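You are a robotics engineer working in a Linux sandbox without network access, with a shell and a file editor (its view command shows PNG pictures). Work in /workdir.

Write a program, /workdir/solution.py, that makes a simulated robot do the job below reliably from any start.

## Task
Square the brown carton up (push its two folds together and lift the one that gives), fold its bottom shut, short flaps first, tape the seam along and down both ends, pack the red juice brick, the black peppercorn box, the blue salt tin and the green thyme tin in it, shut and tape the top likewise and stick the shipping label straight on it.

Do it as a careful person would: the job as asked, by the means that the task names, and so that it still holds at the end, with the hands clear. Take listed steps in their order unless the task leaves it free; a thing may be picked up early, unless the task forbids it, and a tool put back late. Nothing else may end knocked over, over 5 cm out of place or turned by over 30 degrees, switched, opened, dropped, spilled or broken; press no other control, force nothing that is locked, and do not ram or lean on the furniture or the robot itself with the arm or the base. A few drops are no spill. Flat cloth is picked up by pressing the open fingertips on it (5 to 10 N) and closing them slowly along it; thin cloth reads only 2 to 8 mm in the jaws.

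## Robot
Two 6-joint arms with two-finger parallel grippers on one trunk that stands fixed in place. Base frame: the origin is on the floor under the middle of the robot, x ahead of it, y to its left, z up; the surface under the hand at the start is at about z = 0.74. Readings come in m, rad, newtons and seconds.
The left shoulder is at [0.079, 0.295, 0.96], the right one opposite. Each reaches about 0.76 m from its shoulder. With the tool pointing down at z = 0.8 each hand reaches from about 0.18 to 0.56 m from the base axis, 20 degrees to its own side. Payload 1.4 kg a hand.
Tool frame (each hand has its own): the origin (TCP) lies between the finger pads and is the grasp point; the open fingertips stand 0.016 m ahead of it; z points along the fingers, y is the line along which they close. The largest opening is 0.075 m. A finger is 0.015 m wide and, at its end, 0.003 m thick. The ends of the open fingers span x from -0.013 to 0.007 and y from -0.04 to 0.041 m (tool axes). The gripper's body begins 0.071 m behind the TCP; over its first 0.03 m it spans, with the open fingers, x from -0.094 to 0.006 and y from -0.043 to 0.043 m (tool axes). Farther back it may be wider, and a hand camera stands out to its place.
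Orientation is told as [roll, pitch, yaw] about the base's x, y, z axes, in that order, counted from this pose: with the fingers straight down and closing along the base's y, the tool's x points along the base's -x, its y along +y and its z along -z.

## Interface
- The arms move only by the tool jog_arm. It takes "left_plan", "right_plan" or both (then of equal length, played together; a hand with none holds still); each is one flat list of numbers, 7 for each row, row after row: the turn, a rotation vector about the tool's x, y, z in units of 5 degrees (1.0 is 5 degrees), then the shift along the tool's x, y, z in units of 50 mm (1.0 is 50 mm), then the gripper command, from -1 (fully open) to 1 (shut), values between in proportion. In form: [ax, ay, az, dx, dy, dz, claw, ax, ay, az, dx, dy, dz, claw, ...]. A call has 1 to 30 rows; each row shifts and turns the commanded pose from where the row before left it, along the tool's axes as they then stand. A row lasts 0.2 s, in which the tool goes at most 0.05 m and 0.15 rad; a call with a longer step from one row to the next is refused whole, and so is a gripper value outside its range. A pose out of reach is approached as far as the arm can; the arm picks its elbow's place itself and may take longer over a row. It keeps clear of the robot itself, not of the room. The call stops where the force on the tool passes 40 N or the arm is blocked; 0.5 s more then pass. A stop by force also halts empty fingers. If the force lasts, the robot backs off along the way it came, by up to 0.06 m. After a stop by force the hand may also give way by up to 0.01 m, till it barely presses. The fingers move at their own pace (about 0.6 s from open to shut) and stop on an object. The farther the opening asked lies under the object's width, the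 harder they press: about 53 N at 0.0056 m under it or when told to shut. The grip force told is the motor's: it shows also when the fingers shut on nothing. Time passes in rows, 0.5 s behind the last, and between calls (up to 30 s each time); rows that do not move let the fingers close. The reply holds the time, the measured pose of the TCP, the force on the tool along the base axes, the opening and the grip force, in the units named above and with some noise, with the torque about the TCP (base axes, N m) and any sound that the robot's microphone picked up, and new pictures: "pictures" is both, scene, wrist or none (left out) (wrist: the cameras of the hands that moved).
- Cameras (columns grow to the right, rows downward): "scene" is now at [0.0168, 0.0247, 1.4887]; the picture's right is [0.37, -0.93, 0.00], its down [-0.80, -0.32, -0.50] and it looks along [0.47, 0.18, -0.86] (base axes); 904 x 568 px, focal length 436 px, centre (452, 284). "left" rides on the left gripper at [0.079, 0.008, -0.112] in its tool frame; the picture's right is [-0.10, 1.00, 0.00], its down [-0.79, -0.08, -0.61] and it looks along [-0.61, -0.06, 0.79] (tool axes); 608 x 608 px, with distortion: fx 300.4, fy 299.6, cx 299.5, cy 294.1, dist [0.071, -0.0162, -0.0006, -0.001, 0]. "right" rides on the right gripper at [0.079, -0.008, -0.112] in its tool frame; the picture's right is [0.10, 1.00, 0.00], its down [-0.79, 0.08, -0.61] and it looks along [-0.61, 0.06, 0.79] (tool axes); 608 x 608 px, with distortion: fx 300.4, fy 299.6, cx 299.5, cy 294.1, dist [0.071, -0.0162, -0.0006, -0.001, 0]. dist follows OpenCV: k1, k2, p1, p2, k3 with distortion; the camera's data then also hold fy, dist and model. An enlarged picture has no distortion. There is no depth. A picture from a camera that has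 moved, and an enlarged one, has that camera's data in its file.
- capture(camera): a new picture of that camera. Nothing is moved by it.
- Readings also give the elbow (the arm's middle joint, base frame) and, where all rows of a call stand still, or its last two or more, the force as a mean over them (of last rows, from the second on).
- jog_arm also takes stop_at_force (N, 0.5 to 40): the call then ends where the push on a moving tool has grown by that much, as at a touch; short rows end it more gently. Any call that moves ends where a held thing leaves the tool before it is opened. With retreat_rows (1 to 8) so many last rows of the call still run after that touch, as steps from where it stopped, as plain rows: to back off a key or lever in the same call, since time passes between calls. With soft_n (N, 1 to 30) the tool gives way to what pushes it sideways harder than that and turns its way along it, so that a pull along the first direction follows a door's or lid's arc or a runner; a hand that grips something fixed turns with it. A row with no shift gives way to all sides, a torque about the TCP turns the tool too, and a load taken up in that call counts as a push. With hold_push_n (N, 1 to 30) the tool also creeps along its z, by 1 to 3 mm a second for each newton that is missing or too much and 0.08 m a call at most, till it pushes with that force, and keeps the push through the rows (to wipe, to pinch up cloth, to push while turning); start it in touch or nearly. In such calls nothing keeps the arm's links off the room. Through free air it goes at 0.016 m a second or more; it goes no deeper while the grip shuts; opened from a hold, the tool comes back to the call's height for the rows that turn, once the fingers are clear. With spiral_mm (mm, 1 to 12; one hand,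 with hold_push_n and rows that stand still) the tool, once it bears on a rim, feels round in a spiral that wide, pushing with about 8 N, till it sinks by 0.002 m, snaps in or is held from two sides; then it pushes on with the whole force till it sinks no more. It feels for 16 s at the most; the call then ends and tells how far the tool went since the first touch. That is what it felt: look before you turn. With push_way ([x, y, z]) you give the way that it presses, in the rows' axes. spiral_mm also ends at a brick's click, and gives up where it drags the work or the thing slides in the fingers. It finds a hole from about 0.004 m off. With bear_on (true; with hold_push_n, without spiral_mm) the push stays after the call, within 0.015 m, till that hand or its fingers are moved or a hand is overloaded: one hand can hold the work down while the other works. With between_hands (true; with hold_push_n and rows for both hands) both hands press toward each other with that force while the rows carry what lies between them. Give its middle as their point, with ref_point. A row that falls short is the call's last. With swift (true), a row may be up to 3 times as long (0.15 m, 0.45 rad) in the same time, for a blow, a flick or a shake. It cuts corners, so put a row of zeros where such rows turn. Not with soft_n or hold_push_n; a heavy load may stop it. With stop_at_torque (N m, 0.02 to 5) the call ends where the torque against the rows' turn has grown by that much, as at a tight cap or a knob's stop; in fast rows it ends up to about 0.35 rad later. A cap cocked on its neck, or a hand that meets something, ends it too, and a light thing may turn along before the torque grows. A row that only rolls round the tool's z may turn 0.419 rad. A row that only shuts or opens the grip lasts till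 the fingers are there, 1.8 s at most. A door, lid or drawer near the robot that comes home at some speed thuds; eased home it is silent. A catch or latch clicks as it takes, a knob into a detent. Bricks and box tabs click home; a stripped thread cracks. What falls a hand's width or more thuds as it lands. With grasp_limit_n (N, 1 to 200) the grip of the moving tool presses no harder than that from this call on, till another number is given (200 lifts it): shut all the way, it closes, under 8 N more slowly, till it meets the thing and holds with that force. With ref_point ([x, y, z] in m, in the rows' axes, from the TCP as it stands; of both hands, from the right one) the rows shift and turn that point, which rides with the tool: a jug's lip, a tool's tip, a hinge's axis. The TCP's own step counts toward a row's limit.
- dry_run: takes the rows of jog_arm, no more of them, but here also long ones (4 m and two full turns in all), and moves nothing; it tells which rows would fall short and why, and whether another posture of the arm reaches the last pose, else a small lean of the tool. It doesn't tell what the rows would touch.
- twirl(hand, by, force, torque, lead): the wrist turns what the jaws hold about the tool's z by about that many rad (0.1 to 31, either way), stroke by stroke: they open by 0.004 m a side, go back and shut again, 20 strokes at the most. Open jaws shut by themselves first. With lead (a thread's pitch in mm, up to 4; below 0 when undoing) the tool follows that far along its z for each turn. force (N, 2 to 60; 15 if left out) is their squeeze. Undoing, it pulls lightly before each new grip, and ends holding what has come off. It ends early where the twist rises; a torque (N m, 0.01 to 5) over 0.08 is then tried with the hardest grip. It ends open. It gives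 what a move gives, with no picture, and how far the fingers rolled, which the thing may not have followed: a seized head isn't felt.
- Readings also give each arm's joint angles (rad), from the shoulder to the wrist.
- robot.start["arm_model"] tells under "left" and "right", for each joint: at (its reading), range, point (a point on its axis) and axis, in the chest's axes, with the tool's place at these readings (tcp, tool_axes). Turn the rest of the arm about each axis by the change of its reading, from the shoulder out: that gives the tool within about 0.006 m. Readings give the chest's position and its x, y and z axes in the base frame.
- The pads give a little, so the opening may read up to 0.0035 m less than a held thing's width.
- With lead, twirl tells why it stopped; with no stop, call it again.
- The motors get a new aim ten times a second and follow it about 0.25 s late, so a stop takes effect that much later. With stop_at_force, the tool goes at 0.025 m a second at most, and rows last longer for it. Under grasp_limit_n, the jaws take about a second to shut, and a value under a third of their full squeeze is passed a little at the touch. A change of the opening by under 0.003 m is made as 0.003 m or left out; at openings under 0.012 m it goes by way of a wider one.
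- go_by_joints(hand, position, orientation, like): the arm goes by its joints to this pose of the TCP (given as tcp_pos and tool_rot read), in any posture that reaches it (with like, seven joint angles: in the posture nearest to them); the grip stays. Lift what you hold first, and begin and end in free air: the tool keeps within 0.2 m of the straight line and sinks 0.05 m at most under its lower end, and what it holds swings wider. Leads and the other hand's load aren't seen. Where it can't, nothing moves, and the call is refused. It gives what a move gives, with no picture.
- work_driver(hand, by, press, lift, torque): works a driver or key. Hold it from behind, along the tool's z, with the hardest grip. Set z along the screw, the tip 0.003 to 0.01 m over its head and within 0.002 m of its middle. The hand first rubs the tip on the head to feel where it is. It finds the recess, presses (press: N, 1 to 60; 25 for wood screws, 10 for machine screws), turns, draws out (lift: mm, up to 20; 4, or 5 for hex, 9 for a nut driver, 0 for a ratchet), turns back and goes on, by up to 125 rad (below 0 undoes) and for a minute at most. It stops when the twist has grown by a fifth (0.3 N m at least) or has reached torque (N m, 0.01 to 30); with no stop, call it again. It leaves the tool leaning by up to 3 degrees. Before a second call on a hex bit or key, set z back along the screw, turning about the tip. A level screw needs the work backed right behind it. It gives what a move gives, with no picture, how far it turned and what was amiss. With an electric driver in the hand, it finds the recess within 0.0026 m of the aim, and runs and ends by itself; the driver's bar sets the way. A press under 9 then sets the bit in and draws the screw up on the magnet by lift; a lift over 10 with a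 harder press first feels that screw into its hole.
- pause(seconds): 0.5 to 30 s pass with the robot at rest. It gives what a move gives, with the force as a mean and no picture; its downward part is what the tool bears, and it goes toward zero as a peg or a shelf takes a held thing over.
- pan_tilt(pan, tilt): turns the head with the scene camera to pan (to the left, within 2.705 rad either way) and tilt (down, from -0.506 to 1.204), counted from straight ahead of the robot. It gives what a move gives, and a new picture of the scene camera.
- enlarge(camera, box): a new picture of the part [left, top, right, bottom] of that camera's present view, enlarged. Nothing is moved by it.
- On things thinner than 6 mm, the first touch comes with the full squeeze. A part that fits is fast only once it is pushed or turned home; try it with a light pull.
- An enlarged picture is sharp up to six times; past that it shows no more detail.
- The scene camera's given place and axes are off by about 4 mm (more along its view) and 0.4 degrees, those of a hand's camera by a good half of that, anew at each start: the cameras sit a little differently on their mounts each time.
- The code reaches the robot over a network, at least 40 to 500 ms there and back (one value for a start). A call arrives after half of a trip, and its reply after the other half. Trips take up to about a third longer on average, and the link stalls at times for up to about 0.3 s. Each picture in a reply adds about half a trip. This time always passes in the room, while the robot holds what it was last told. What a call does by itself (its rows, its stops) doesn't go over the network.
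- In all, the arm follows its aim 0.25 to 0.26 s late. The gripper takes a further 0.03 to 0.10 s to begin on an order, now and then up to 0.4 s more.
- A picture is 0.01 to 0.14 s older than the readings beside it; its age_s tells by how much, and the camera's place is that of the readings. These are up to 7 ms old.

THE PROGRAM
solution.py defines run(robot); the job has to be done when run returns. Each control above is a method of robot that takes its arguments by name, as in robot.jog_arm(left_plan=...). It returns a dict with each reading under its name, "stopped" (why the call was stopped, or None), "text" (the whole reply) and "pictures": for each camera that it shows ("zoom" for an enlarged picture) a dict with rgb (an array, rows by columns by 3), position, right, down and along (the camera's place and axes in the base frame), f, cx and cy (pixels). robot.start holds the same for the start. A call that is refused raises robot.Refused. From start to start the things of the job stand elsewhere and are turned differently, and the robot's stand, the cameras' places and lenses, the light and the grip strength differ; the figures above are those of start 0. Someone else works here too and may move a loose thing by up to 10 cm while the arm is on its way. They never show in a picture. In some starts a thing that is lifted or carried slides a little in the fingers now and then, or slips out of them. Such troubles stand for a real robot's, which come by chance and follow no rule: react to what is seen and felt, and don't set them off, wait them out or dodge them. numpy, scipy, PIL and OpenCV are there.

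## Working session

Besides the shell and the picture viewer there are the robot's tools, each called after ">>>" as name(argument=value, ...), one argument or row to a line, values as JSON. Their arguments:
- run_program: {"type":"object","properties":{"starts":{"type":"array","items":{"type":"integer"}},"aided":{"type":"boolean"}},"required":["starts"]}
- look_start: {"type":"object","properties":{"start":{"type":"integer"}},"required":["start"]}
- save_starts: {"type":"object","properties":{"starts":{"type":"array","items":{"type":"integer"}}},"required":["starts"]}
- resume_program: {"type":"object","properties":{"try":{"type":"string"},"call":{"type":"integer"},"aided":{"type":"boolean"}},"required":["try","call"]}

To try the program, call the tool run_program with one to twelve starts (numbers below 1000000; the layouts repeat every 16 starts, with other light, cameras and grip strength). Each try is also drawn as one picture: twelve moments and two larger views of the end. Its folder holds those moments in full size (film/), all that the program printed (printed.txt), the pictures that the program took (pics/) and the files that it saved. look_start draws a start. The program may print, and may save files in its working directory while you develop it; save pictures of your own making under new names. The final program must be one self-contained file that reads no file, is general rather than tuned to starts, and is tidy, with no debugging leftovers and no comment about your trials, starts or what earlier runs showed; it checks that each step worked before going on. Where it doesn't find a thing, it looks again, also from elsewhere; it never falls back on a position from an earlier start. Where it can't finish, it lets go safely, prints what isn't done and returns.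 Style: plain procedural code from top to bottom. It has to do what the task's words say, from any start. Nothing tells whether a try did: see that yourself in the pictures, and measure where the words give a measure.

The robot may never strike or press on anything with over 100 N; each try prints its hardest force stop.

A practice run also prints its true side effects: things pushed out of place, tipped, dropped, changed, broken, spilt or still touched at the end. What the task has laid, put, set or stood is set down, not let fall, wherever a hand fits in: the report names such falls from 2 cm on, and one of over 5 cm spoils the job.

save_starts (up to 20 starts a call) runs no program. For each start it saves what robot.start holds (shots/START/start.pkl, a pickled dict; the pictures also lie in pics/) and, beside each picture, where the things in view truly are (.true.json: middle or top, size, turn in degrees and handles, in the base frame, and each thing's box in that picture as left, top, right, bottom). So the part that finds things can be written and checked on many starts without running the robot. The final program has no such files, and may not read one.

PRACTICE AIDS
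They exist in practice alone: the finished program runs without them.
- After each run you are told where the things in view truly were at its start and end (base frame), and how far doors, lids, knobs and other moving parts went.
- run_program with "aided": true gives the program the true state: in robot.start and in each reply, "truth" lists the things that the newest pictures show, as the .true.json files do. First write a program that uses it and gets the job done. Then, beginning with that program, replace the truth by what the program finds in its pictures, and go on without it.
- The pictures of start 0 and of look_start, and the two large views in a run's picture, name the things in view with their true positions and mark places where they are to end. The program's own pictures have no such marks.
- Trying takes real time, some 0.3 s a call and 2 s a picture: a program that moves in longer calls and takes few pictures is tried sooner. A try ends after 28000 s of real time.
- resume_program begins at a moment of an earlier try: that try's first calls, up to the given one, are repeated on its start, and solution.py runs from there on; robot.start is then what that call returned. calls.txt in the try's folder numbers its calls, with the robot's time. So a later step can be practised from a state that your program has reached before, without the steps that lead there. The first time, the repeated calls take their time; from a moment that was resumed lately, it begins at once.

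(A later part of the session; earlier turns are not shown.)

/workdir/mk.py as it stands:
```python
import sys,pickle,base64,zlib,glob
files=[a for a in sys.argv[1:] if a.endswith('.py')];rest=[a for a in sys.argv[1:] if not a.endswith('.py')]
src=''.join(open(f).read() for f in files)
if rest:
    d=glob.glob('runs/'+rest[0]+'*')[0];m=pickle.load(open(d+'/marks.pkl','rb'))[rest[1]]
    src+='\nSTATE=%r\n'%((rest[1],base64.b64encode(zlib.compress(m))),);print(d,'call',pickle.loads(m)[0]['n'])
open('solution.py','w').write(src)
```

```bash
cd /workdir && ls src old | head -60 && wc -l src/* && cat b.sh && ls runs | tail -15
```

```text
old:
body.py
kin.py
lib0.py
lib1.py
src_087
src_088
src_090
src_092
src_096
src_098
src_101
src_102
src_102b
src_103b
src_106
t1.py
t2.py
t3.py
t4.py
t5.py
t6.py
t7.py
t8.py
t9.py
x1.py
x10.py
x11.py
x12.py
x13.py
x14.py
x15.py
x2.py
x3.py
x4.py
x5.py
x6.py
x7.py
x8.py
x9.py

src:
a_arm.py
b_see.py
c_find.py
d_square.py
e_gun.py
f_fold.py
g_tape.py
h_pack.py
i_label.py
j_run.py
z_dev.py
   310 src/a_arm.py
   134 src/b_see.py
   176 src/c_find.py
   262 src/d_square.py
    67 src/e_gun.py
   209 src/f_fold.py
   110 src/g_tape.py
   166 src/h_pack.py
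    51 src/i_label.py
    41 src/j_run.py
    49 src/z_dev.py
  1575 total
# b.sh [last step] [run mark]
L=${1:-99}; [ $# -gt 0 ] && shift; python mk.py src/*.py "$@"; sed -i "s/^LAST = 99/LAST = $L/" solution.py; python -m pyflakes solution.py 2>/dev/null; python -c "import solution"
107_start80
107_start81
107_start83
107_start84
107_start85
107_start86
107_start87
107_start91
107_start92
107_start93
107_start94
107_start95
108_start8
109_start1
110_start1
```

```bash
cd /workdir && cat src/j_run.py src/z_dev.py && cat o.py
```

```text
# ---- the job
def work_rating(K):
    """How well the upper end can be folded and taped with the carton in this frame."""
    end = upper_end(K); left, right = sides(K, (0, 2)); flaps = turned(S['flaps'], end, {left: -47 * D, ends(K)[0]: -52 * D * end})
    creased = turned(flaps, end, {1: 48 * D, 3: 48 * D}); locked = turned(flaps, end, {1: 86 * D, 3: 86 * D, left: 44 * D})
    if end: yield clearance(panels(K, S['skew'], turned(flaps, end, {left: -85 * D}))) / 0.05
    yield from (way[1] for way in taping_ways(K, locked))
    yield from (way[1] + 0.3 for way in [*[crease_way('right', K, flaps, i) for i in (1, 3)], *locking_ways(K, creased), *long_flap_ways(K, locked, right)])
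def stand(end):
    """Stand the carton where the hands can work on it, with this end up."""
    spots = np.array(list(itertools.product(V(0.405, 0.42, 0.435) + 0.015 * end, np.arange(-0.085 + 0.04 * end, 0.06, 0.02), (160, 155, 165) + (-20, -25, -15) * end)))
    prices = 3 * norm(spots[:, :2] - V(0.42 + 0.015 * end, -0.045)) + np.abs(spots[:, 2] % 180 - 160) / 150
    def rate(K):
        yield carton_path(S['K'], K)[1]
        yield from work_rating(K)
        yield max(way[1] for way in carry_ways(K, end)) + 0.1
    S['spot'] = make_room(rate, [standing(x, y, turn * D, end) for x, y, turn in spots], prices)[0]; bring(S['spot'])
def turn_over():
    def tipped():
        measure(1, 6); K = S['K']
        if K[2, 2] < -0.7 and not tape_shows(()): set_carton(resting(K @ frame(ry(np.pi), 0 * Z), S['skew'], S['flaps']), S['skew'], S['flaps']); measure(1, 6)
        return S['K'][2, 2] > -0.7
    persist(tip_over, tipped)
    mark('tipped')  # dev
    stand(1)
STEPS = [('finding the things', survey), ('making room', lambda: (clear_items(), clear_gun())), ('squaring the carton up', square_up), ('standing it bottom up', lambda: stand(0)),
         ('folding the bottom', shut_end), ('taping the bottom', tape_seam), ('turning the carton over', turn_over), ('packing', pack), ('folding the top', shut_end), ('taping the top', tape_seam),
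         ('sticking the label on', stick_label), ('putting the gun back', lambda: move_gun(S['home']['gun']))]
def run(robot):
    begin(robot)
    first = restore()  # dev
    for k, (name, step) in enumerate(STEPS):
        if k < first or k > LAST: continue  # dev
        S['step'] = k; P('BEGIN', name, S['n'], round(S['last']['t']))  # dev
        trouble = attempt(step)
        if trouble:
            let_go(); attempt(park); print('Stopped, as %s. Not done: %s.' % (trouble, ', '.join(name for name, _ in STEPS[k:])))
            P('FAILED', name, trouble)  # dev
            return
        S['step'] = k + 1; mark('s%d' % (k + 1))  # dev
    P('DONE')  # dev
# ---- practice only
WHICH = []
def why(hand, poses, enough, skip=(), force=None, **kw):
    q, m = ik(hand, np.array(poses)); names = list(S['things']) + ['arm']; out = {'reach': (round(m.min(), 2), int(m.argmin()), np.round(q[m.argmin()], 1).tolist())} if m.min() < enough * 10 else {}
    base = gap(hand, q, skip=names, **kw)
    for n in names + ['self']:
        g = gap(hand, q, skip=[k for k in names if k != n or k in skip], **kw); g = g if n == 'self' else np.where(g < base, g, 1)
        if g.min() < enough: out[n] = (round(g.min(), 3), int(g.argmin()))
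    return str(out).replace('np.float64', '')
TR = {}
def truth():
    T = {t['name'].replace('brown carton ', ''): t for t in S['last'].get('truth', [])}; TR.update(T)
    return T
def show(tag=''):
    T = truth(); c = T.get('brown carton')
    P('   T', tag, (c['centre'], c['yaw'], c['tilt']) if c else None, ' '.join('%s:%.0f' % (''.join(w[0] for w in n.split()), t['now']) for n, t in sorted(T.items()) if abs(t.get('now', 0)) > 2 and n not in ('back wall',)))
def true_frame(name): return frame(rz(TR[name]['yaw'] * D), TR[name]['centre'])
MARKS = {}
def mark(name):
    MARKS[name] = pickle.dumps(({k: v for k, v in S.items() if k not in ('robot', 'last')}, TR)); P('MARK', name, S['n'])
    pickle.dump(MARKS, open('marks.pkl', 'wb'))
def restore():
    import base64, zlib
    truth()
    if 'STATE' not in globals(): return 0
    s, t = pickle.loads(zlib.decompress(base64.b64decode(STATE[1]))); S.update(s); TR.update(t); S['sent'] = s.get('sent', dict(s['aim'])); S['taped'] = s['taped'] if np.ndim(s.get('taped')) else np.array([s['step'] > 5, s['step'] > 9])
    return S['step']
LAST = 99
import pickle
np.set_printoptions(suppress=True, precision=4, linewidth=200)
LOG = []
def P(*a):
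    if not LOG: LOG.append(open('log.txt', 'w'))
    print(*a, file=LOG[0], flush=True)
def loc(C,tag):
    show(tag);P('      ',*['%s %s %s'%(h[0],np.round(at(inv(C),tip(h)),3),np.round(C[:3,:3].T@felt(h),1)) for h in HANDS])
def draw(pic,solids,name):
    im=np.ascontiguousarray(pic['rgb'].astype(np.uint8)[:,:,::-1]);im[pic['hidden']>0,0]=140
    for group in solids:
        for u in outline(pic,group)[3]: cv2.circle(im,tuple(int(a) for a in u),1,(255,255,0),-1)
    cv2.imwrite(name,im)
def report(tag,pic=None):
    T,h=S['things']['carton'][0];c=truth().get('brown carton')
    P('  ==',tag,'front wall err',c and np.round((T[:3,3]-c['centre'])*1e3),'K',np.round(S['K'][:3,3],3),'long axis %.1f skew %.1f'%(heading(S['K'][:3,0])/D,S['skew']/D),np.round(S['flaps']/D).astype(int).tolist());show()
    if pic is not None: draw(pic,[solids(S['things']['carton'])],'fit_%03d.jpg'%S['n'])
def versus(name,T,tag=''):
    t=TR.get({'gun': 'red tape gun', 'label': 'shipping label', 'carton': 'brown carton'}.get(name, name))
    e=t and wrap(heading(T[:3,0])-t['yaw']*D-np.pi/2*(name in ('label','carton')))
    P('  at',name.split()[0],tag,np.round(T[:3,3],3),round(heading(T[:3,0])/D),*(('err',np.round((T[:3,3]-t['centre'])*1e3).astype(int),0 if 'tin' in name else round((wrap(2*e)/2 if name in ITEMS else e)/D,1)) if t else ()))
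# offline helper: from o import *; load('082_start10','surveyed'); p=pic(file)
import json,glob,time,sys,pickle,re
for f in sorted(glob.glob('src/*.py')): exec(compile(open(f).read(),f,'exec'),globals())
def P(*a): print(*a)
def load(run,name):
    s,t=pickle.loads(pickle.load(open(sorted(glob.glob('runs/'+run+'*'))[0]+'/marks.pkl','rb'))[name]);S.update(s);TR.clear();TR.update(t)
def joints(h): return S['aim'][h]
def pic(f):
    p=json.load(open(f[:-4]+'.json'));p={k:(np.array(v) if isinstance(v,list) else v) for k,v in p.items()};p['rgb']=cv2.imread(f)[:,:,::-1].copy();p=picture(p)
    if 'zoom' in f or 'scene' in f: p['T']=p['T']@nudge(S.get('head',np.zeros(6)))
    return p
def zoom_of(d,n):
    calls=[int(l.split()[0]) for l in open(d+'/calls.txt') if 'enlarge' in l];files=sorted(glob.glob(d+'/pics/*_zoom.png'),key=lambda f:int(f.split('/')[-1].split('_')[0]))
    return files[max(k for k,c in enumerate(calls) if c<=n)]
def put(n,x,y,t): set_thing(n,frame(rz(t*D),V(x,y,TABLE+(KINDS[n][1] if n in KINDS else ITEMS[n][2]/2))))
def layout(lay,loose=False):
    load('107_start81','s1'); S.update(apart=0.005,quiet=True,missed=[]); S['fix']={h:np.zeros(24) for h in HANDS}
    if lay in '89': put('table',0.346,-0.337,-45); put('label',0.496,-0.141,-45); put('leaflet',0.392,-0.467,-45); put('gun',0.02,-0.485,-34); C=place(0.251,-0.18,-45*D)
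    else: put('table',0.452,-0.377,-45); put('label',0.627,-0.218,-38); put('leaflet',0.477,-0.514,-45); put('gun',0.162,-0.557,-44); C=place(0.368,-0.245,-76*D)
    set_carton(lying(C,2*D),2*D,np.zeros((2,4)))
    if not loose:
        for n in ('gun',*ITEMS): S['things'].pop(n); S['at'].pop(n)
```

```bash
cd /workdir && cat src/a_arm.py
```

```text
import itertools
import re
import cv2
import numpy as np
from scipy.spatial.transform import Rotation
HANDS = ('left', 'right')
OTHER = {'left': 'right', 'right': 'left'}
TABLE = 0.74
D = np.pi / 180
S = {}
class Failed(Exception): pass
def V(*a): return np.array(a, float)
X, Y, Z = np.eye(3)
DOWN = np.diag([-1., 1., -1.])
def norm(v): return np.linalg.norm(v, axis=-1)
def unit(v): return np.asarray(v, float) / norm(v)[..., None]
def expm(w): return cv2.Rodrigues(np.asarray(w, float))[0]
def logm(R): return Rotation.from_matrix(R).as_rotvec()
def rx(a): return expm(X * a)
def ry(a): return expm(Y * a)
def rz(a): return expm(Z * a)
def wrap(a): return (a + np.pi) % (2 * np.pi) - np.pi
def heading(v): return np.arctan2(v[1], v[0])
def level(a): return V(np.cos(a), np.sin(a), 0)
def axes(z, x):
    z = unit(z); x = unit(np.asarray(x, float) - np.dot(x, z) * z)
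    return np.column_stack([x, np.cross(z, x), z])
def frame(R, p):
    T = np.eye(4); T[:3, :3] = R; T[:3, 3] = p
    return T
def inv(T): return frame(T[:3, :3].T, -T[:3, :3].T @ T[:3, 3])
def at(T, *p): return np.asarray(p[0] if len(p) == 1 else p, float) @ T[:3, :3].T + T[:3, 3]
def shifted(T, d): return frame(T[:3, :3], T[:3, 3] + d)
def between(a, b, t): return frame(a[:3, :3] @ expm(logm(a[:3, :3].T @ b[:3, :3]) * t), a[:3, 3] + (b[:3, 3] - a[:3, 3]) * t)
# ---- the arms; a pose is the frame of the fingertips
BASE = {'left': V(0.06, 0.3, 0.96), 'right': V(0.06, -0.3, 0.96)}
UPPER, FORE, FORE_BEND, LINK = 0.264, np.hypot(0.245, 0.06), np.arctan2(0.06, 0.245), 0.074
TCP = V(0, 0, -0.016)
WRIST = V(-0.044, 0, -0.1823)
LOW = V(-2.58, -1.535, 0.035, -1.535, -1.535, -2.059)
HIGH = V(2.58, 2.059, 3.054, 1.535, 1.535, 2.059)
STIFF = V(80, 80, 80, 10, 10, 10)
SAG = 0.12
S['fix'] = {h: np.zeros(24) for h in HANDS}
def dot(a, b): return np.sum(a * b, -1)
def ideal_joints(hand, T):
    T = np.asarray(T); x, z = T[..., :3, 0], T[..., :3, 2]
    w = T[..., :3, 3] + T[..., :3, :3] @ WRIST - BASE[hand]
    turn = np.arctan2(w[..., 1], w[..., 0])
    out = np.stack([np.cos(turn), np.sin(turn), 0 * turn], -1)
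    swing = np.arcsin(np.clip(dot(z, np.cross(Z, out)), -1, 1))
    dip = np.arctan2(-z[..., 2], dot(z, out))
    r, h = dot(w, out) - 0.02 - LINK * np.cos(dip), w[..., 2] + LINK * np.sin(dip)
    d = np.hypot(r, h)
    bend = np.arccos(np.clip((d * d - UPPER ** 2 - FORE ** 2) / (2 * UPPER * FORE), -1, 1))
    shoulder = np.arctan2(r, h) - np.arctan2(FORE * np.sin(bend), UPPER + FORE * np.cos(bend))
    x0 = -np.sin(dip)[..., None] * out - np.cos(dip)[..., None] * Z
    q = np.stack([turn, shoulder, bend + FORE_BEND, wrap(dip + np.pi / 2 - shoulder - bend - FORE_BEND), swing, np.arctan2(dot(np.cross(x0, x), z), dot(x0, x))], -1)
    return q, d
def ideal_links(hand, q):
    q = np.asarray(q, float)[..., None]; c, s = np.cos, np.sin
    out = c(q[..., 0, :]) * X + s(q[..., 0, :]) * Y
    lean = lambda a: s(a) * out + c(a) * Z
    a = q[..., 1, :] + q[..., 2, :]; b = a + q[..., 3, :]
    shoulder = BASE[hand] + 0.02 * out
    elbow = shoulder + UPPER * lean(q[..., 1, :])
    f = elbow + FORE * lean(a - FORE_BEND); w = f + LINK * lean(b)
    z = lean(b) * c(q[..., 4, :]) + np.cross(Z, out) * s(q[..., 4, :]); x0 = lean(b + np.pi / 2)
    x = x0 * c(q[..., 5, :]) + np.cross(z, x0) * s(q[..., 5, :])
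    T = np.zeros(q.shape[:-2] + (4, 4)); T[..., 3, 3] = 1
    T[..., :3, :3] = np.stack([x, np.cross(z, x), z], -1); T[..., :3, 3] = w - T[..., :3, :3] @ WRIST
    balls = [shoulder + (elbow - shoulder) * t for t in (0.5, 0.75, 1)] + [f - t * lean(a) for t in (0.22, 0.16, 0.11, 0.055, 0)] + [w - 0.062 * x0, (w + f) / 2 - 0.03 * x0]
    return T, np.stack(balls, -2)
ARM_RADII = V(0.06, 0.06, 0.05, 0.08, 0.045, 0.042, 0.04, 0.044, 0.04, 0.034)
def nudge(x): return frame(expm(x[:3]), x[3:])
def slack(q, fix):
    """How far the joints truly stand from their readings: a fixed part and the sag under the arm's weight."""
    a = q[..., 1] + q[..., 2]; b = a + q[..., 3]
    wrist = 1.1 * np.sin(b); elbow = wrist + 4.4 * np.sin(a - FORE_BEND)
    load = np.stack([0 * a, elbow + 7.8 * np.sin(q[..., 1]), elbow, wrist, 0.43 * np.cos(b) * np.sin(q[..., 4]), 0 * a], -1)
    return fix[:6] + (SAG + fix[6:12]) * load / STIFF
def seat(hand, fix): return shifted(nudge(fix[12:18]), BASE[hand] - expm(fix[12:15]) @ BASE[hand])
def links(hand, q, fix=None):
    """True poses for joint readings, and the middles of the balls that cover the arm."""
    fix = S['fix'][hand] if fix is None else fix; q = np.asarray(q, float)
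    T, arm = ideal_links(hand, q + slack(q, fix)); B = seat(hand, fix)
    return B @ T, at(B, arm)
def fk(hand, q): return links(hand, q)[0]
def ik(hand, T):
    """Joint readings for true poses, and how far (rad) they keep from the arm's limits."""
    q, d = ideal_joints(hand, inv(seat(hand, S['fix'][hand])) @ np.asarray(T)); q = q - slack(q - slack(q, S['fix'][hand]), S['fix'][hand])
    return q, np.minimum(np.minimum(q - LOW, HIGH - q).min(-1), (UPPER + FORE - d) * 10)
FINGER = np.array([(0.002, 0.001, -0.003, 0.003), (-0.008, 0.001, -0.003, 0.003), (0.001, 0.002, -0.016, 0.004), (-0.014, 0.002, -0.016, 0.004), (0, 0.003, -0.031, 0.005), (-0.022, 0.003, -0.031, 0.005),
                   (-0.002, 0.007, -0.051, 0.008), (-0.02, 0.007, -0.051, 0.008), (-0.038, 0.007, -0.051, 0.008), (-0.058, 0.009, -0.066, 0.01), (-0.006, 0.014, -0.076, 0.014), (-0.04, 0.014, -0.076, 0.014), (-0.078, 0.012, -0.079, 0.013)])
PALM = np.array([(-0.044, 0, -0.182, 0.033), (-0.044, 0, -0.146, 0.031), (0.085, 0, -0.138, 0.02), (0.055, 0, -0.143, 0.013), (0.033, 0, -0.145, 0.012), (0.01, 0, -0.147, 0.012)]
                + [(x, y, -0.103, 0.017) for x in (-0.078, -0.044, -0.01) for y in (-0.028, 0, 0.028)])
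def hand_balls(width, held=None):
    one = FINGER + V(0, width / 2, 0, 0)
    return np.vstack([np.stack([one, one * V(1, -1, 1, 1)], 1).reshape(-1, 4), PALM] + ([] if held is None else [held]))
def balls(hand, q, width=None, fix=None):
    T, arm = links(hand, q, fix)
    b = hand_balls(S['width'][hand] if width is None else width, S['held'][hand] if fix is None else None)
    return np.concatenate([b[:, :3] @ np.swapaxes(T[..., :3, :3], -1, -2) + T[..., None, :3, 3], arm], -2), np.r_[b[:, 3], ARM_RADII]
def carry(hand, T, b): S['held'][hand] = None if b is None else np.column_stack([at(T, b[:, :3]), b[:, 3]])
def box(T, *size): return T, V(*size) / 2
def box_gap(b, P):
    d = np.abs((P - b[0][..., None, :3, 3]) @ b[0][..., :3, :3]) - b[1]
    return norm(np.maximum(d, 0)) + np.minimum(d.max(-1), 0)
# The robot keeps its arms out of this box, as they stand by their readings.
BODY = box(frame(np.eye(3), (0, 0, 0.8)), 0.318, 0.89, 0.19)
AS_READ = np.r_[np.zeros(6), np.full(6, -SAG), np.zeros(12)]
def off_body(hand, q, width=None):
    P, r = balls(hand, q, width, AS_READ)
    return (box_gap(BODY, P) - r).min(-1)
def gap(hand, q, width=None, touch=(), skip=(), tips=16, other=None, carton=None):
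    """The least room (m) round the arm. The fingertips may touch the things in touch; those in skip don't count."""
    P, r = balls(hand, q, width); least = np.full(P.shape[:-2], 1.0)
    for name, boxes in {**S['things'], **({'carton': carton} if carton else {})}.items():
        if name in skip: continue
        k = tips if name in touch else 0
        for b in boxes: least = np.minimum(least, (box_gap(b, P[..., k:, :]) - r[k:]).min(-1))
    if 'arm' not in skip:
        O, o = balls(OTHER[hand], np.reshape([joints(OTHER[hand]), S['aim'][OTHER[hand]]] if other is None else other, (-1, 6))); O, o = O.reshape(-1, 3), np.tile(o, len(O))
        d2 = dot(P, P)[..., None] + dot(O, O) - 2 * P @ O.T
        least = np.minimum(least, (np.sqrt(np.maximum(d2, 0)) - r[:, None] - o).min((-1, -2)) - S['apart'])
    n = len(r) - len(ARM_RADII)
    own = norm(P[..., :n, None, :] - P[..., None, n:n + 3, :]) - r[:n, None] - 0.05; shoulders = norm(P[..., :n, None, :] - np.array(list(BASE.values()))) - r[:n, None] - 0.068
    return np.min([least, own.min((-1, -2)), shoulders.min((-1, -2)), off_body(hand, q, width)], 0)
def jacobian(hand, q, point=V(0, 0, 0)):
    T = fk(hand, q + 1e-4 * np.vstack([np.zeros(6), np.eye(6)]))
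    p = T[:, :3, 3] + T[:, :3, :3] @ point
    return np.hstack([p[1:] - p[0], logm(T[1:, :3, :3] @ T[0, :3, :3].T)]).T / 1e-4
def give(hand, q, force, point=V(0, 0, 0)):
    """How far the soft joints yield while the hand pushes with this force, short of where the robot deems the arm blocked."""
    J = jacobian(hand, q, point)[:3]; yielded = J.T @ force / STIFF
    return yielded * min(1, 0.1 / (norm(J @ yielded) + 1e-9))
def droop(hand, Q):
    """How far the joints yield under what the hand holds."""
    return np.array([give(hand, q, *S['load'][hand]) if S['load'][hand] else 0 * q for q in Q])
def felt(hand, point=V(0, 0, 0)):
    q = joints(hand)
    return np.linalg.lstsq(jacobian(hand, q, point)[:3].T / STIFF[:, None], S['aim'][hand] - q, rcond=None)[0]
# ---- calls
def reading(hand):
    r = S['last']; R = Rotation.from_euler('xyz', r[hand + '_tool_rot']).as_matrix() @ DOWN
    return frame(R, r[hand + '_tcp_pos'] - R @ TCP)
def pose(hand): return fk(hand, joints(hand))
def tip(hand): return pose(hand)[:3, 3]
def joints(hand): return ideal_joints(hand, reading(hand))[0]
def opening(hand): return S['last'][hand + '_opening']
def begin(robot):
    S.update(robot=robot, last=robot.start, n=0, apart=0.005, missed=[], heard='', adrift=set(), held={h: None for h in HANDS}, load={h: None for h in HANDS}, taken={h: None for h in HANDS}, rng=np.random.default_rng(0), head=np.zeros(6), at={}, kind={}, taped=np.zeros(2, bool))
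    S['mount'] = {h: inv(reading(h)) @ camera_frame(robot.start['pictures'][h]) for h in HANDS if h in robot.start['pictures']}; S['size'] = 904, 568
    S['aim'], S['sent'] = [{h: joints(h) for h in HANDS} for _ in range(2)]
    S['width'] = {h: min(opening(h), 0.075) for h in HANDS}
    S['things'] = {'table': [box(frame(np.eye(3), (0.5, 0, TABLE - 0.1)), 3, 3, 0.2)], 'plate': [box(frame(np.eye(3), (0, 0, 0.87)), 0.314, 0.82, 0.05)],
                   'mast': [box(frame(np.eye(3), (-0.04, 0, 1.25)), 0.08, 0.08, 0.7)]}
def call(name, **kw):
    S['n'] += 1  # dev
    try: r = getattr(S['robot'], name)(**kw)
    except S['robot'].Refused as error: raise Failed('the robot refuses: %s' % error)
    if 'left_tcp_pos' in r: S['last'] = r
    S['heard'] += ' '.join(re.findall('heard:(.*)', r['text']))
    truth()  # dev
    return r
def note(hand, sent): S['sent'][hand] = sent; S['aim'][hand] = sent - droop(hand, [sent - droop(hand, [sent])[0]])[0]
def play(ways, speed=0.24, widths=None, rest=0, **kw):
    """Send the arms' aims through lists of joint angles of equal length."""
    S['width'].update(widths or {})
    ways = {h: np.vstack([S['sent'][h], np.clip(w + droop(h, w), LOW + V(0, 0, 0.4, 0, 0, 0) + 0.02, HIGH - 0.02)]) for h, w in ways.items()}
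    n = len(next(iter(ways.values()))); fine = np.linspace(0, n - 1, 8 * n - 7)
    along = lambda w, t: np.stack([np.interp(t, np.arange(n), c) for c in w.T], -1)
    cost = np.full(len(fine) - 1, 1e-6)
    for h, w in ways.items():
        Q = along(w, fine); T = fk(h, Q)
        turn = norm(logm(np.swapaxes(T[:-1, :3, :3], 1, 2) @ T[1:, :3, :3]))
        cost = np.max([cost, norm(np.diff(T[:, :3, 3] + T[:, :3, :3] @ TCP, axis=0)) / 0.2 / speed, turn / min(0.14, speed * 1.2), np.abs(np.diff(Q, axis=0)).max(1) / 0.2], 0)
    total = np.r_[0, np.cumsum(cost)]
    times = np.r_[np.interp(np.linspace(0, total[-1], int(np.ceil(total[-1] * 1.03)) + 1), total, fine), [n - 1] * rest]
    ways = {h: along(w, times) for h, w in ways.items()}
    for i in range(0, len(times) - 1, 30):
        plans = {}
        for h, w in ways.items():
            T = ideal_links(h, w[i:i + 31])[0] @ frame(np.eye(3), TCP); step = np.linalg.inv(T[:-1]) @ T[1:]
            claw = np.full(len(step), np.clip(1 - S['width'][h] / 0.0375, -1, 1))
            plans[h + '_plan'] = np.column_stack([logm(step[:, :3, :3]) / (5 * D), step[:, :3, 3] / 0.05, claw]).ravel().tolist()
        r = call('jog_arm', **plans, **kw)
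        for h, w in ways.items(): note(h, w[i:i + 31][-1])
        extra = [l for l in r['text'].split('\n') if not l.startswith(('t:', 'left_', 'right_', 'chest', 'head', 'stops so far', 'left joints', 'right joints'))]  # dev
        P('#%d t=%.1f' % (S['n'], r['t']), ' | '.join('%s p=%s F=%s o=%.4f' % (h[0], tip(h), np.round(felt(h), 1), opening(h)) for h in ways), *extra)  # dev
        if r['stopped'] or 'out of reach' in r['text']:
            P('!!', r['stopped'], *[(np.round(w[i], 2), np.round(w[min(i + int(re.search(r'row (\d+)', r['stopped'] or r['text'])[1]), len(w) - 1)], 2), np.round(joints(h), 2), r[h + '_joint angles']) for h, w in ways.items() if r['stopped']])  # dev
            bearing = {h: [S['aim'][h]] for h in HANDS if h not in ways and norm(felt(h)) > 3}
            row = min(i + int(re.search(r'row (\d+)', r['stopped'] or r['text'])[1]), len(times) - 1)
            for h in HANDS if r['stopped'] else ways: note(h, joints(h) if r['stopped'] else ways[h][row - ("robot's body" in r['text'])]); S['adrift'].add(h)
            P('   ft', *[S['last'][h + '_ft_force'] for h in HANDS])  # dev
            if 'left the tool' in r['text'] and all(S['held'][h] is None for h in ways):
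                if bearing: play(bearing)
                return play({h: w[row:] for h, w in ways.items()}, speed, **kw)
            short = re.search(r'short by ([\d.]+) m and ([\d.]+) rad', r['text'])
            if r['stopped'] or not short or float(short[1]) > 0.01 or float(short[2]) > 0.15:
                S['apart'] += 0.008 * ('other arm' in r['text'])
                raise Failed(r['stopped'] or 'out of reach')
            return play({h: w[row + 1:] for h, w in ways.items()}, speed, **kw) if row + 1 < len(times) else r
    return r
def line(hand, poses, start=None, step=0.012):
    """Joint angles along straight lines through the poses."""
    way, a = [], fk(hand, S['aim'][hand]) if start is None else start
    for b in poses:
        n = int(max(norm(b[:3, 3] - a[:3, 3]) / step, norm(logm(a[:3, :3].T @ b[:3, :3])) / 0.08)) + 1
        way += [between(a, b, (k + 1) / n) for k in range(n)]; a = b
    q, m = ik(hand, way)
    if m.min() < 0: P('UNREACHABLE', hand, q[m.argmin()], m.min())  # dev
    return q
def go(hand, *poses, speed=0.1, width=None, **kw):
    return play({hand: line(hand, poses)}, speed, None if width is None else {hand: width}, **kw)
def jaws(hand, width, **kw): return play({hand: [S['aim'][hand]]}, widths={hand: width}, **kw)
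def bear(hand, T, force=0 * Z, point=0 * Z):
    """The aims with which the hand stands at these poses while it pushes with these forces, or with less where the aims would lie in the robot's body."""
    q = ik(hand, np.reshape(T, (-1, 4, 4)))[0]; aims = [a + np.outer(np.linspace(1, 0.4, 7), give(hand, a, f, point)) for a, f in zip(q, np.broadcast_to(force, (len(q), 3)))]
    return [Q[np.minimum(off_body(hand, Q), 0.004).argmax()] for Q in aims]
def push(hand, T, force, speed=0.06, point=0 * Z, **kw): return play({hand: bear(hand, T, force, point)}, speed, **kw)
def servo(hand, T, times=2, speed=0.06, limit=15):
    """Go to a pose, making up for what the joints lag, with no more than this force."""
    goal = ik(hand, T)[0]; off = S['aim'][hand] - joints(hand)
    for i in range(times):
        if i: off = S['aim'][hand] - goal + 0.9 * (goal - joints(hand))
        force = norm(np.linalg.lstsq(jacobian(hand, goal)[:3].T / STIFF[:, None], off, rcond=None)[0])
        play({hand: [goal + off * min(1, limit / (force + 1e-9))]}, speed)
def route(hand, a, b, room=0.025, **kw):
    """A free way through joint space from a to b; near its ends it may be as tight as they are."""
    ends = gap(hand, np.array([a, b]), **kw); rng = S['rng']
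    def free(u, v):
        Q = np.linspace(u, v, int(np.abs(u - v).max() / 0.04) + 2)
        need = np.minimum(room, np.minimum(ends[0] - 0.002 + 0.05 * norm(Q - a), ends[1] - 0.002 + 0.05 * norm(Q - b)))
        return (gap(hand, Q, **kw) >= need).all()
    if free(a, b): return [b]
    trees = [[(a, None)], [(b, None)]]
    def trace(node): return [] if node is None else trace(node[1]) + [node[0]]
    for k in range(1200):
        one, two = trees[k % 2], trees[1 - k % 2]
        goal = np.clip(a + (b - a) * rng.random() + rng.normal(size=6) * rng.choice([0.2, 0.5, 1.0]) + V(0, -0.2, 0, 0, 0, 0), LOW + V(0.1, 0.8, 0.7, 0.1, 0.3, 0.1), HIGH - V(0.1, 0.1, 0.3, 0.1, 0.3, 0.1))
        near = min(one, key=lambda n: norm(n[0] - goal)); q = near[0] + (goal - near[0]) * min(1, 0.5 / norm(goal - near[0]))
        if not free(near[0], q): continue
        one.append((q, near)); meet = min(two, key=lambda n: norm(n[0] - q))
        if free(q, meet[0]):
            way = trace(one[-1]) + trace(meet)[::-1]; way = way[::-1] if k % 2 else way
            for _ in range(30):
                way = [p for u, v in zip(way, way[1:]) for p in ([u, (u + v) / 2] if len(way) < 6 else [u])] + [b]
                i, j = sorted(rng.choice(len(way), 2, replace=False))
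                if j > i + 1 and free(way[i], way[j]): way = way[:i + 1] + way[j:]
            return way[1:]
    if room > 0.005: return route(hand, a, b, room / 2.5, **kw)
    P('TROUBLE route', np.round(a, 2), np.round(b, 2), ends, why(hand, fk(hand, np.array([a, b])), 0.02, **kw), [f.name for f in __import__('traceback').extract_stack()[-5:-2]])  # dev
    raise Failed('no free way for the %s hand' % hand)
def travel(hand, goal, width=None, speed=0.24, **kw):
    q = ik(hand, goal)[0] if np.ndim(goal) == 2 else goal
    wide = max(S['width'][hand], width or 0) if width is None or norm(q - S['aim'][hand]) < 0.8 else width
    play({hand: route(hand, S['aim'][hand], q, width=wide, **kw)}, speed, None if width is None else {hand: width})
    if hand in S['adrift']: settle(hand, S['sent'][hand]); S['adrift'].remove(hand)
def settle(hand, q):
    """Tell the robot outright where the hand is to stand, as rows only say how it moves."""
    T = ideal_links(hand, q)[0]; turn = Rotation.from_matrix(T[:3, :3] @ DOWN).as_euler('xyz')
    call('go_by_joints', hand=hand, position=at(T, TCP).tolist(), orientation=turn.tolist(), like=list(S['last'][hand + '_joint angles'])); note(hand, q)
    P('sync', hand, np.round(felt(hand), 1), S['last']['t'], S['last']['text'][:150])  # dev
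def ways(make, *ranges):
    """The lists of poses that make gives for all settings, and a small price for those that come later in their ranges."""
    index = list(itertools.product(*[range(len(r)) for r in ranges]))
    WHICH.append([[r[i] for r, i in zip(ranges, k)] for k in index])  # dev
    return np.array([make(*[r[i] for r, i in zip(ranges, k)]) for k in index]), np.sum(index, 1) * 3e-4, WHICH[-1]
def pick(hand, T, options, enough=0.02, **kw):
    """The best of these ways, laid into the frame T, and its room and reach as a share of enough."""
    poses = T @ options[0]; q, m = ik(hand, poses)
    score = np.minimum(m.min(1) * 0.1, (1.5 - np.abs(np.diff(q, axis=1)).max((1, 2), initial=0)) * 0.1); ok = score > 0
    if ok.any(): score[ok] = np.minimum(score[ok], gap(hand, q[ok], **kw).min(1))
    score = np.minimum(score, enough) - ~ok; k = (score - options[1]).argmax()
    if not S.get('quiet'): P('  chose', hand, options[2][k], round(score[k], 4), why(hand, poses[k], enough, **kw))  # dev
    return poses[k], score[k] / enough
def aim_axes(lean, toward, camera):
    """Fingers tilted by lean from straight down toward a heading, with the camera on the side of another heading."""
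    return expm(level(toward - np.pi / 2) * lean) @ rz(camera + np.pi) @ DOWN
def tool(lean, toward, camera, *p):
    """A pose with the fingers tilted from straight down toward a heading, and the camera so far round from that heading, in degrees."""
    return frame(aim_axes(lean * D, toward * D, (toward + camera) * D), p[0] if len(p) == 1 else p)
def place(x, y, turn): return frame(rz(turn), V(x, y, TABLE))
CORNERS = np.array(list(itertools.product((-1, 1), repeat=3)), float)
GRID = np.array(list(itertools.product(np.linspace(-1, 1, 7), np.linspace(-1, 1, 5), [0])))
def clearance(boxes, own='carton'):
    """The least room between these boards and the other things."""
    P = np.vstack([at(T, GRID * half) for T, half in boxes])
    others = [b for name, group in S['things'].items() if name != own for b in group[name == 'table':]]
    O = np.vstack([at(T, CORNERS * half) for T, half in others])
    return min([box_gap(b, P).min() for b in others] + [box_gap(b, O).min() for b in boxes])
def inside(P):
    """How far these points keep from the table's edges."""
    return (TOP[1][:2] - np.abs(at(inv(S['at']['table']), P)[..., :2])).min()
def search(rate, choices, prices):
    """The choice with the best rating less its price; a rating is 1 at most."""
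    best = -np.inf, None
    quiet = S.get('quiet'); S['quiet'] = True  # dev
    for k in np.argsort(prices):
        if 1 - prices[k] <= best[0]: break
        worst = 1
        for r in rate(choices[k]):
            worst = min(worst, r)
            if worst - prices[k] <= best[0]: break
        else: best = worst - prices[k], choices[k], worst
    S['quiet'] = quiet  # dev
    if not quiet: P('  search', np.round(best[2], 2), 'price %.2f' % (best[2] - best[0]))  # dev
    return best[1:]
```

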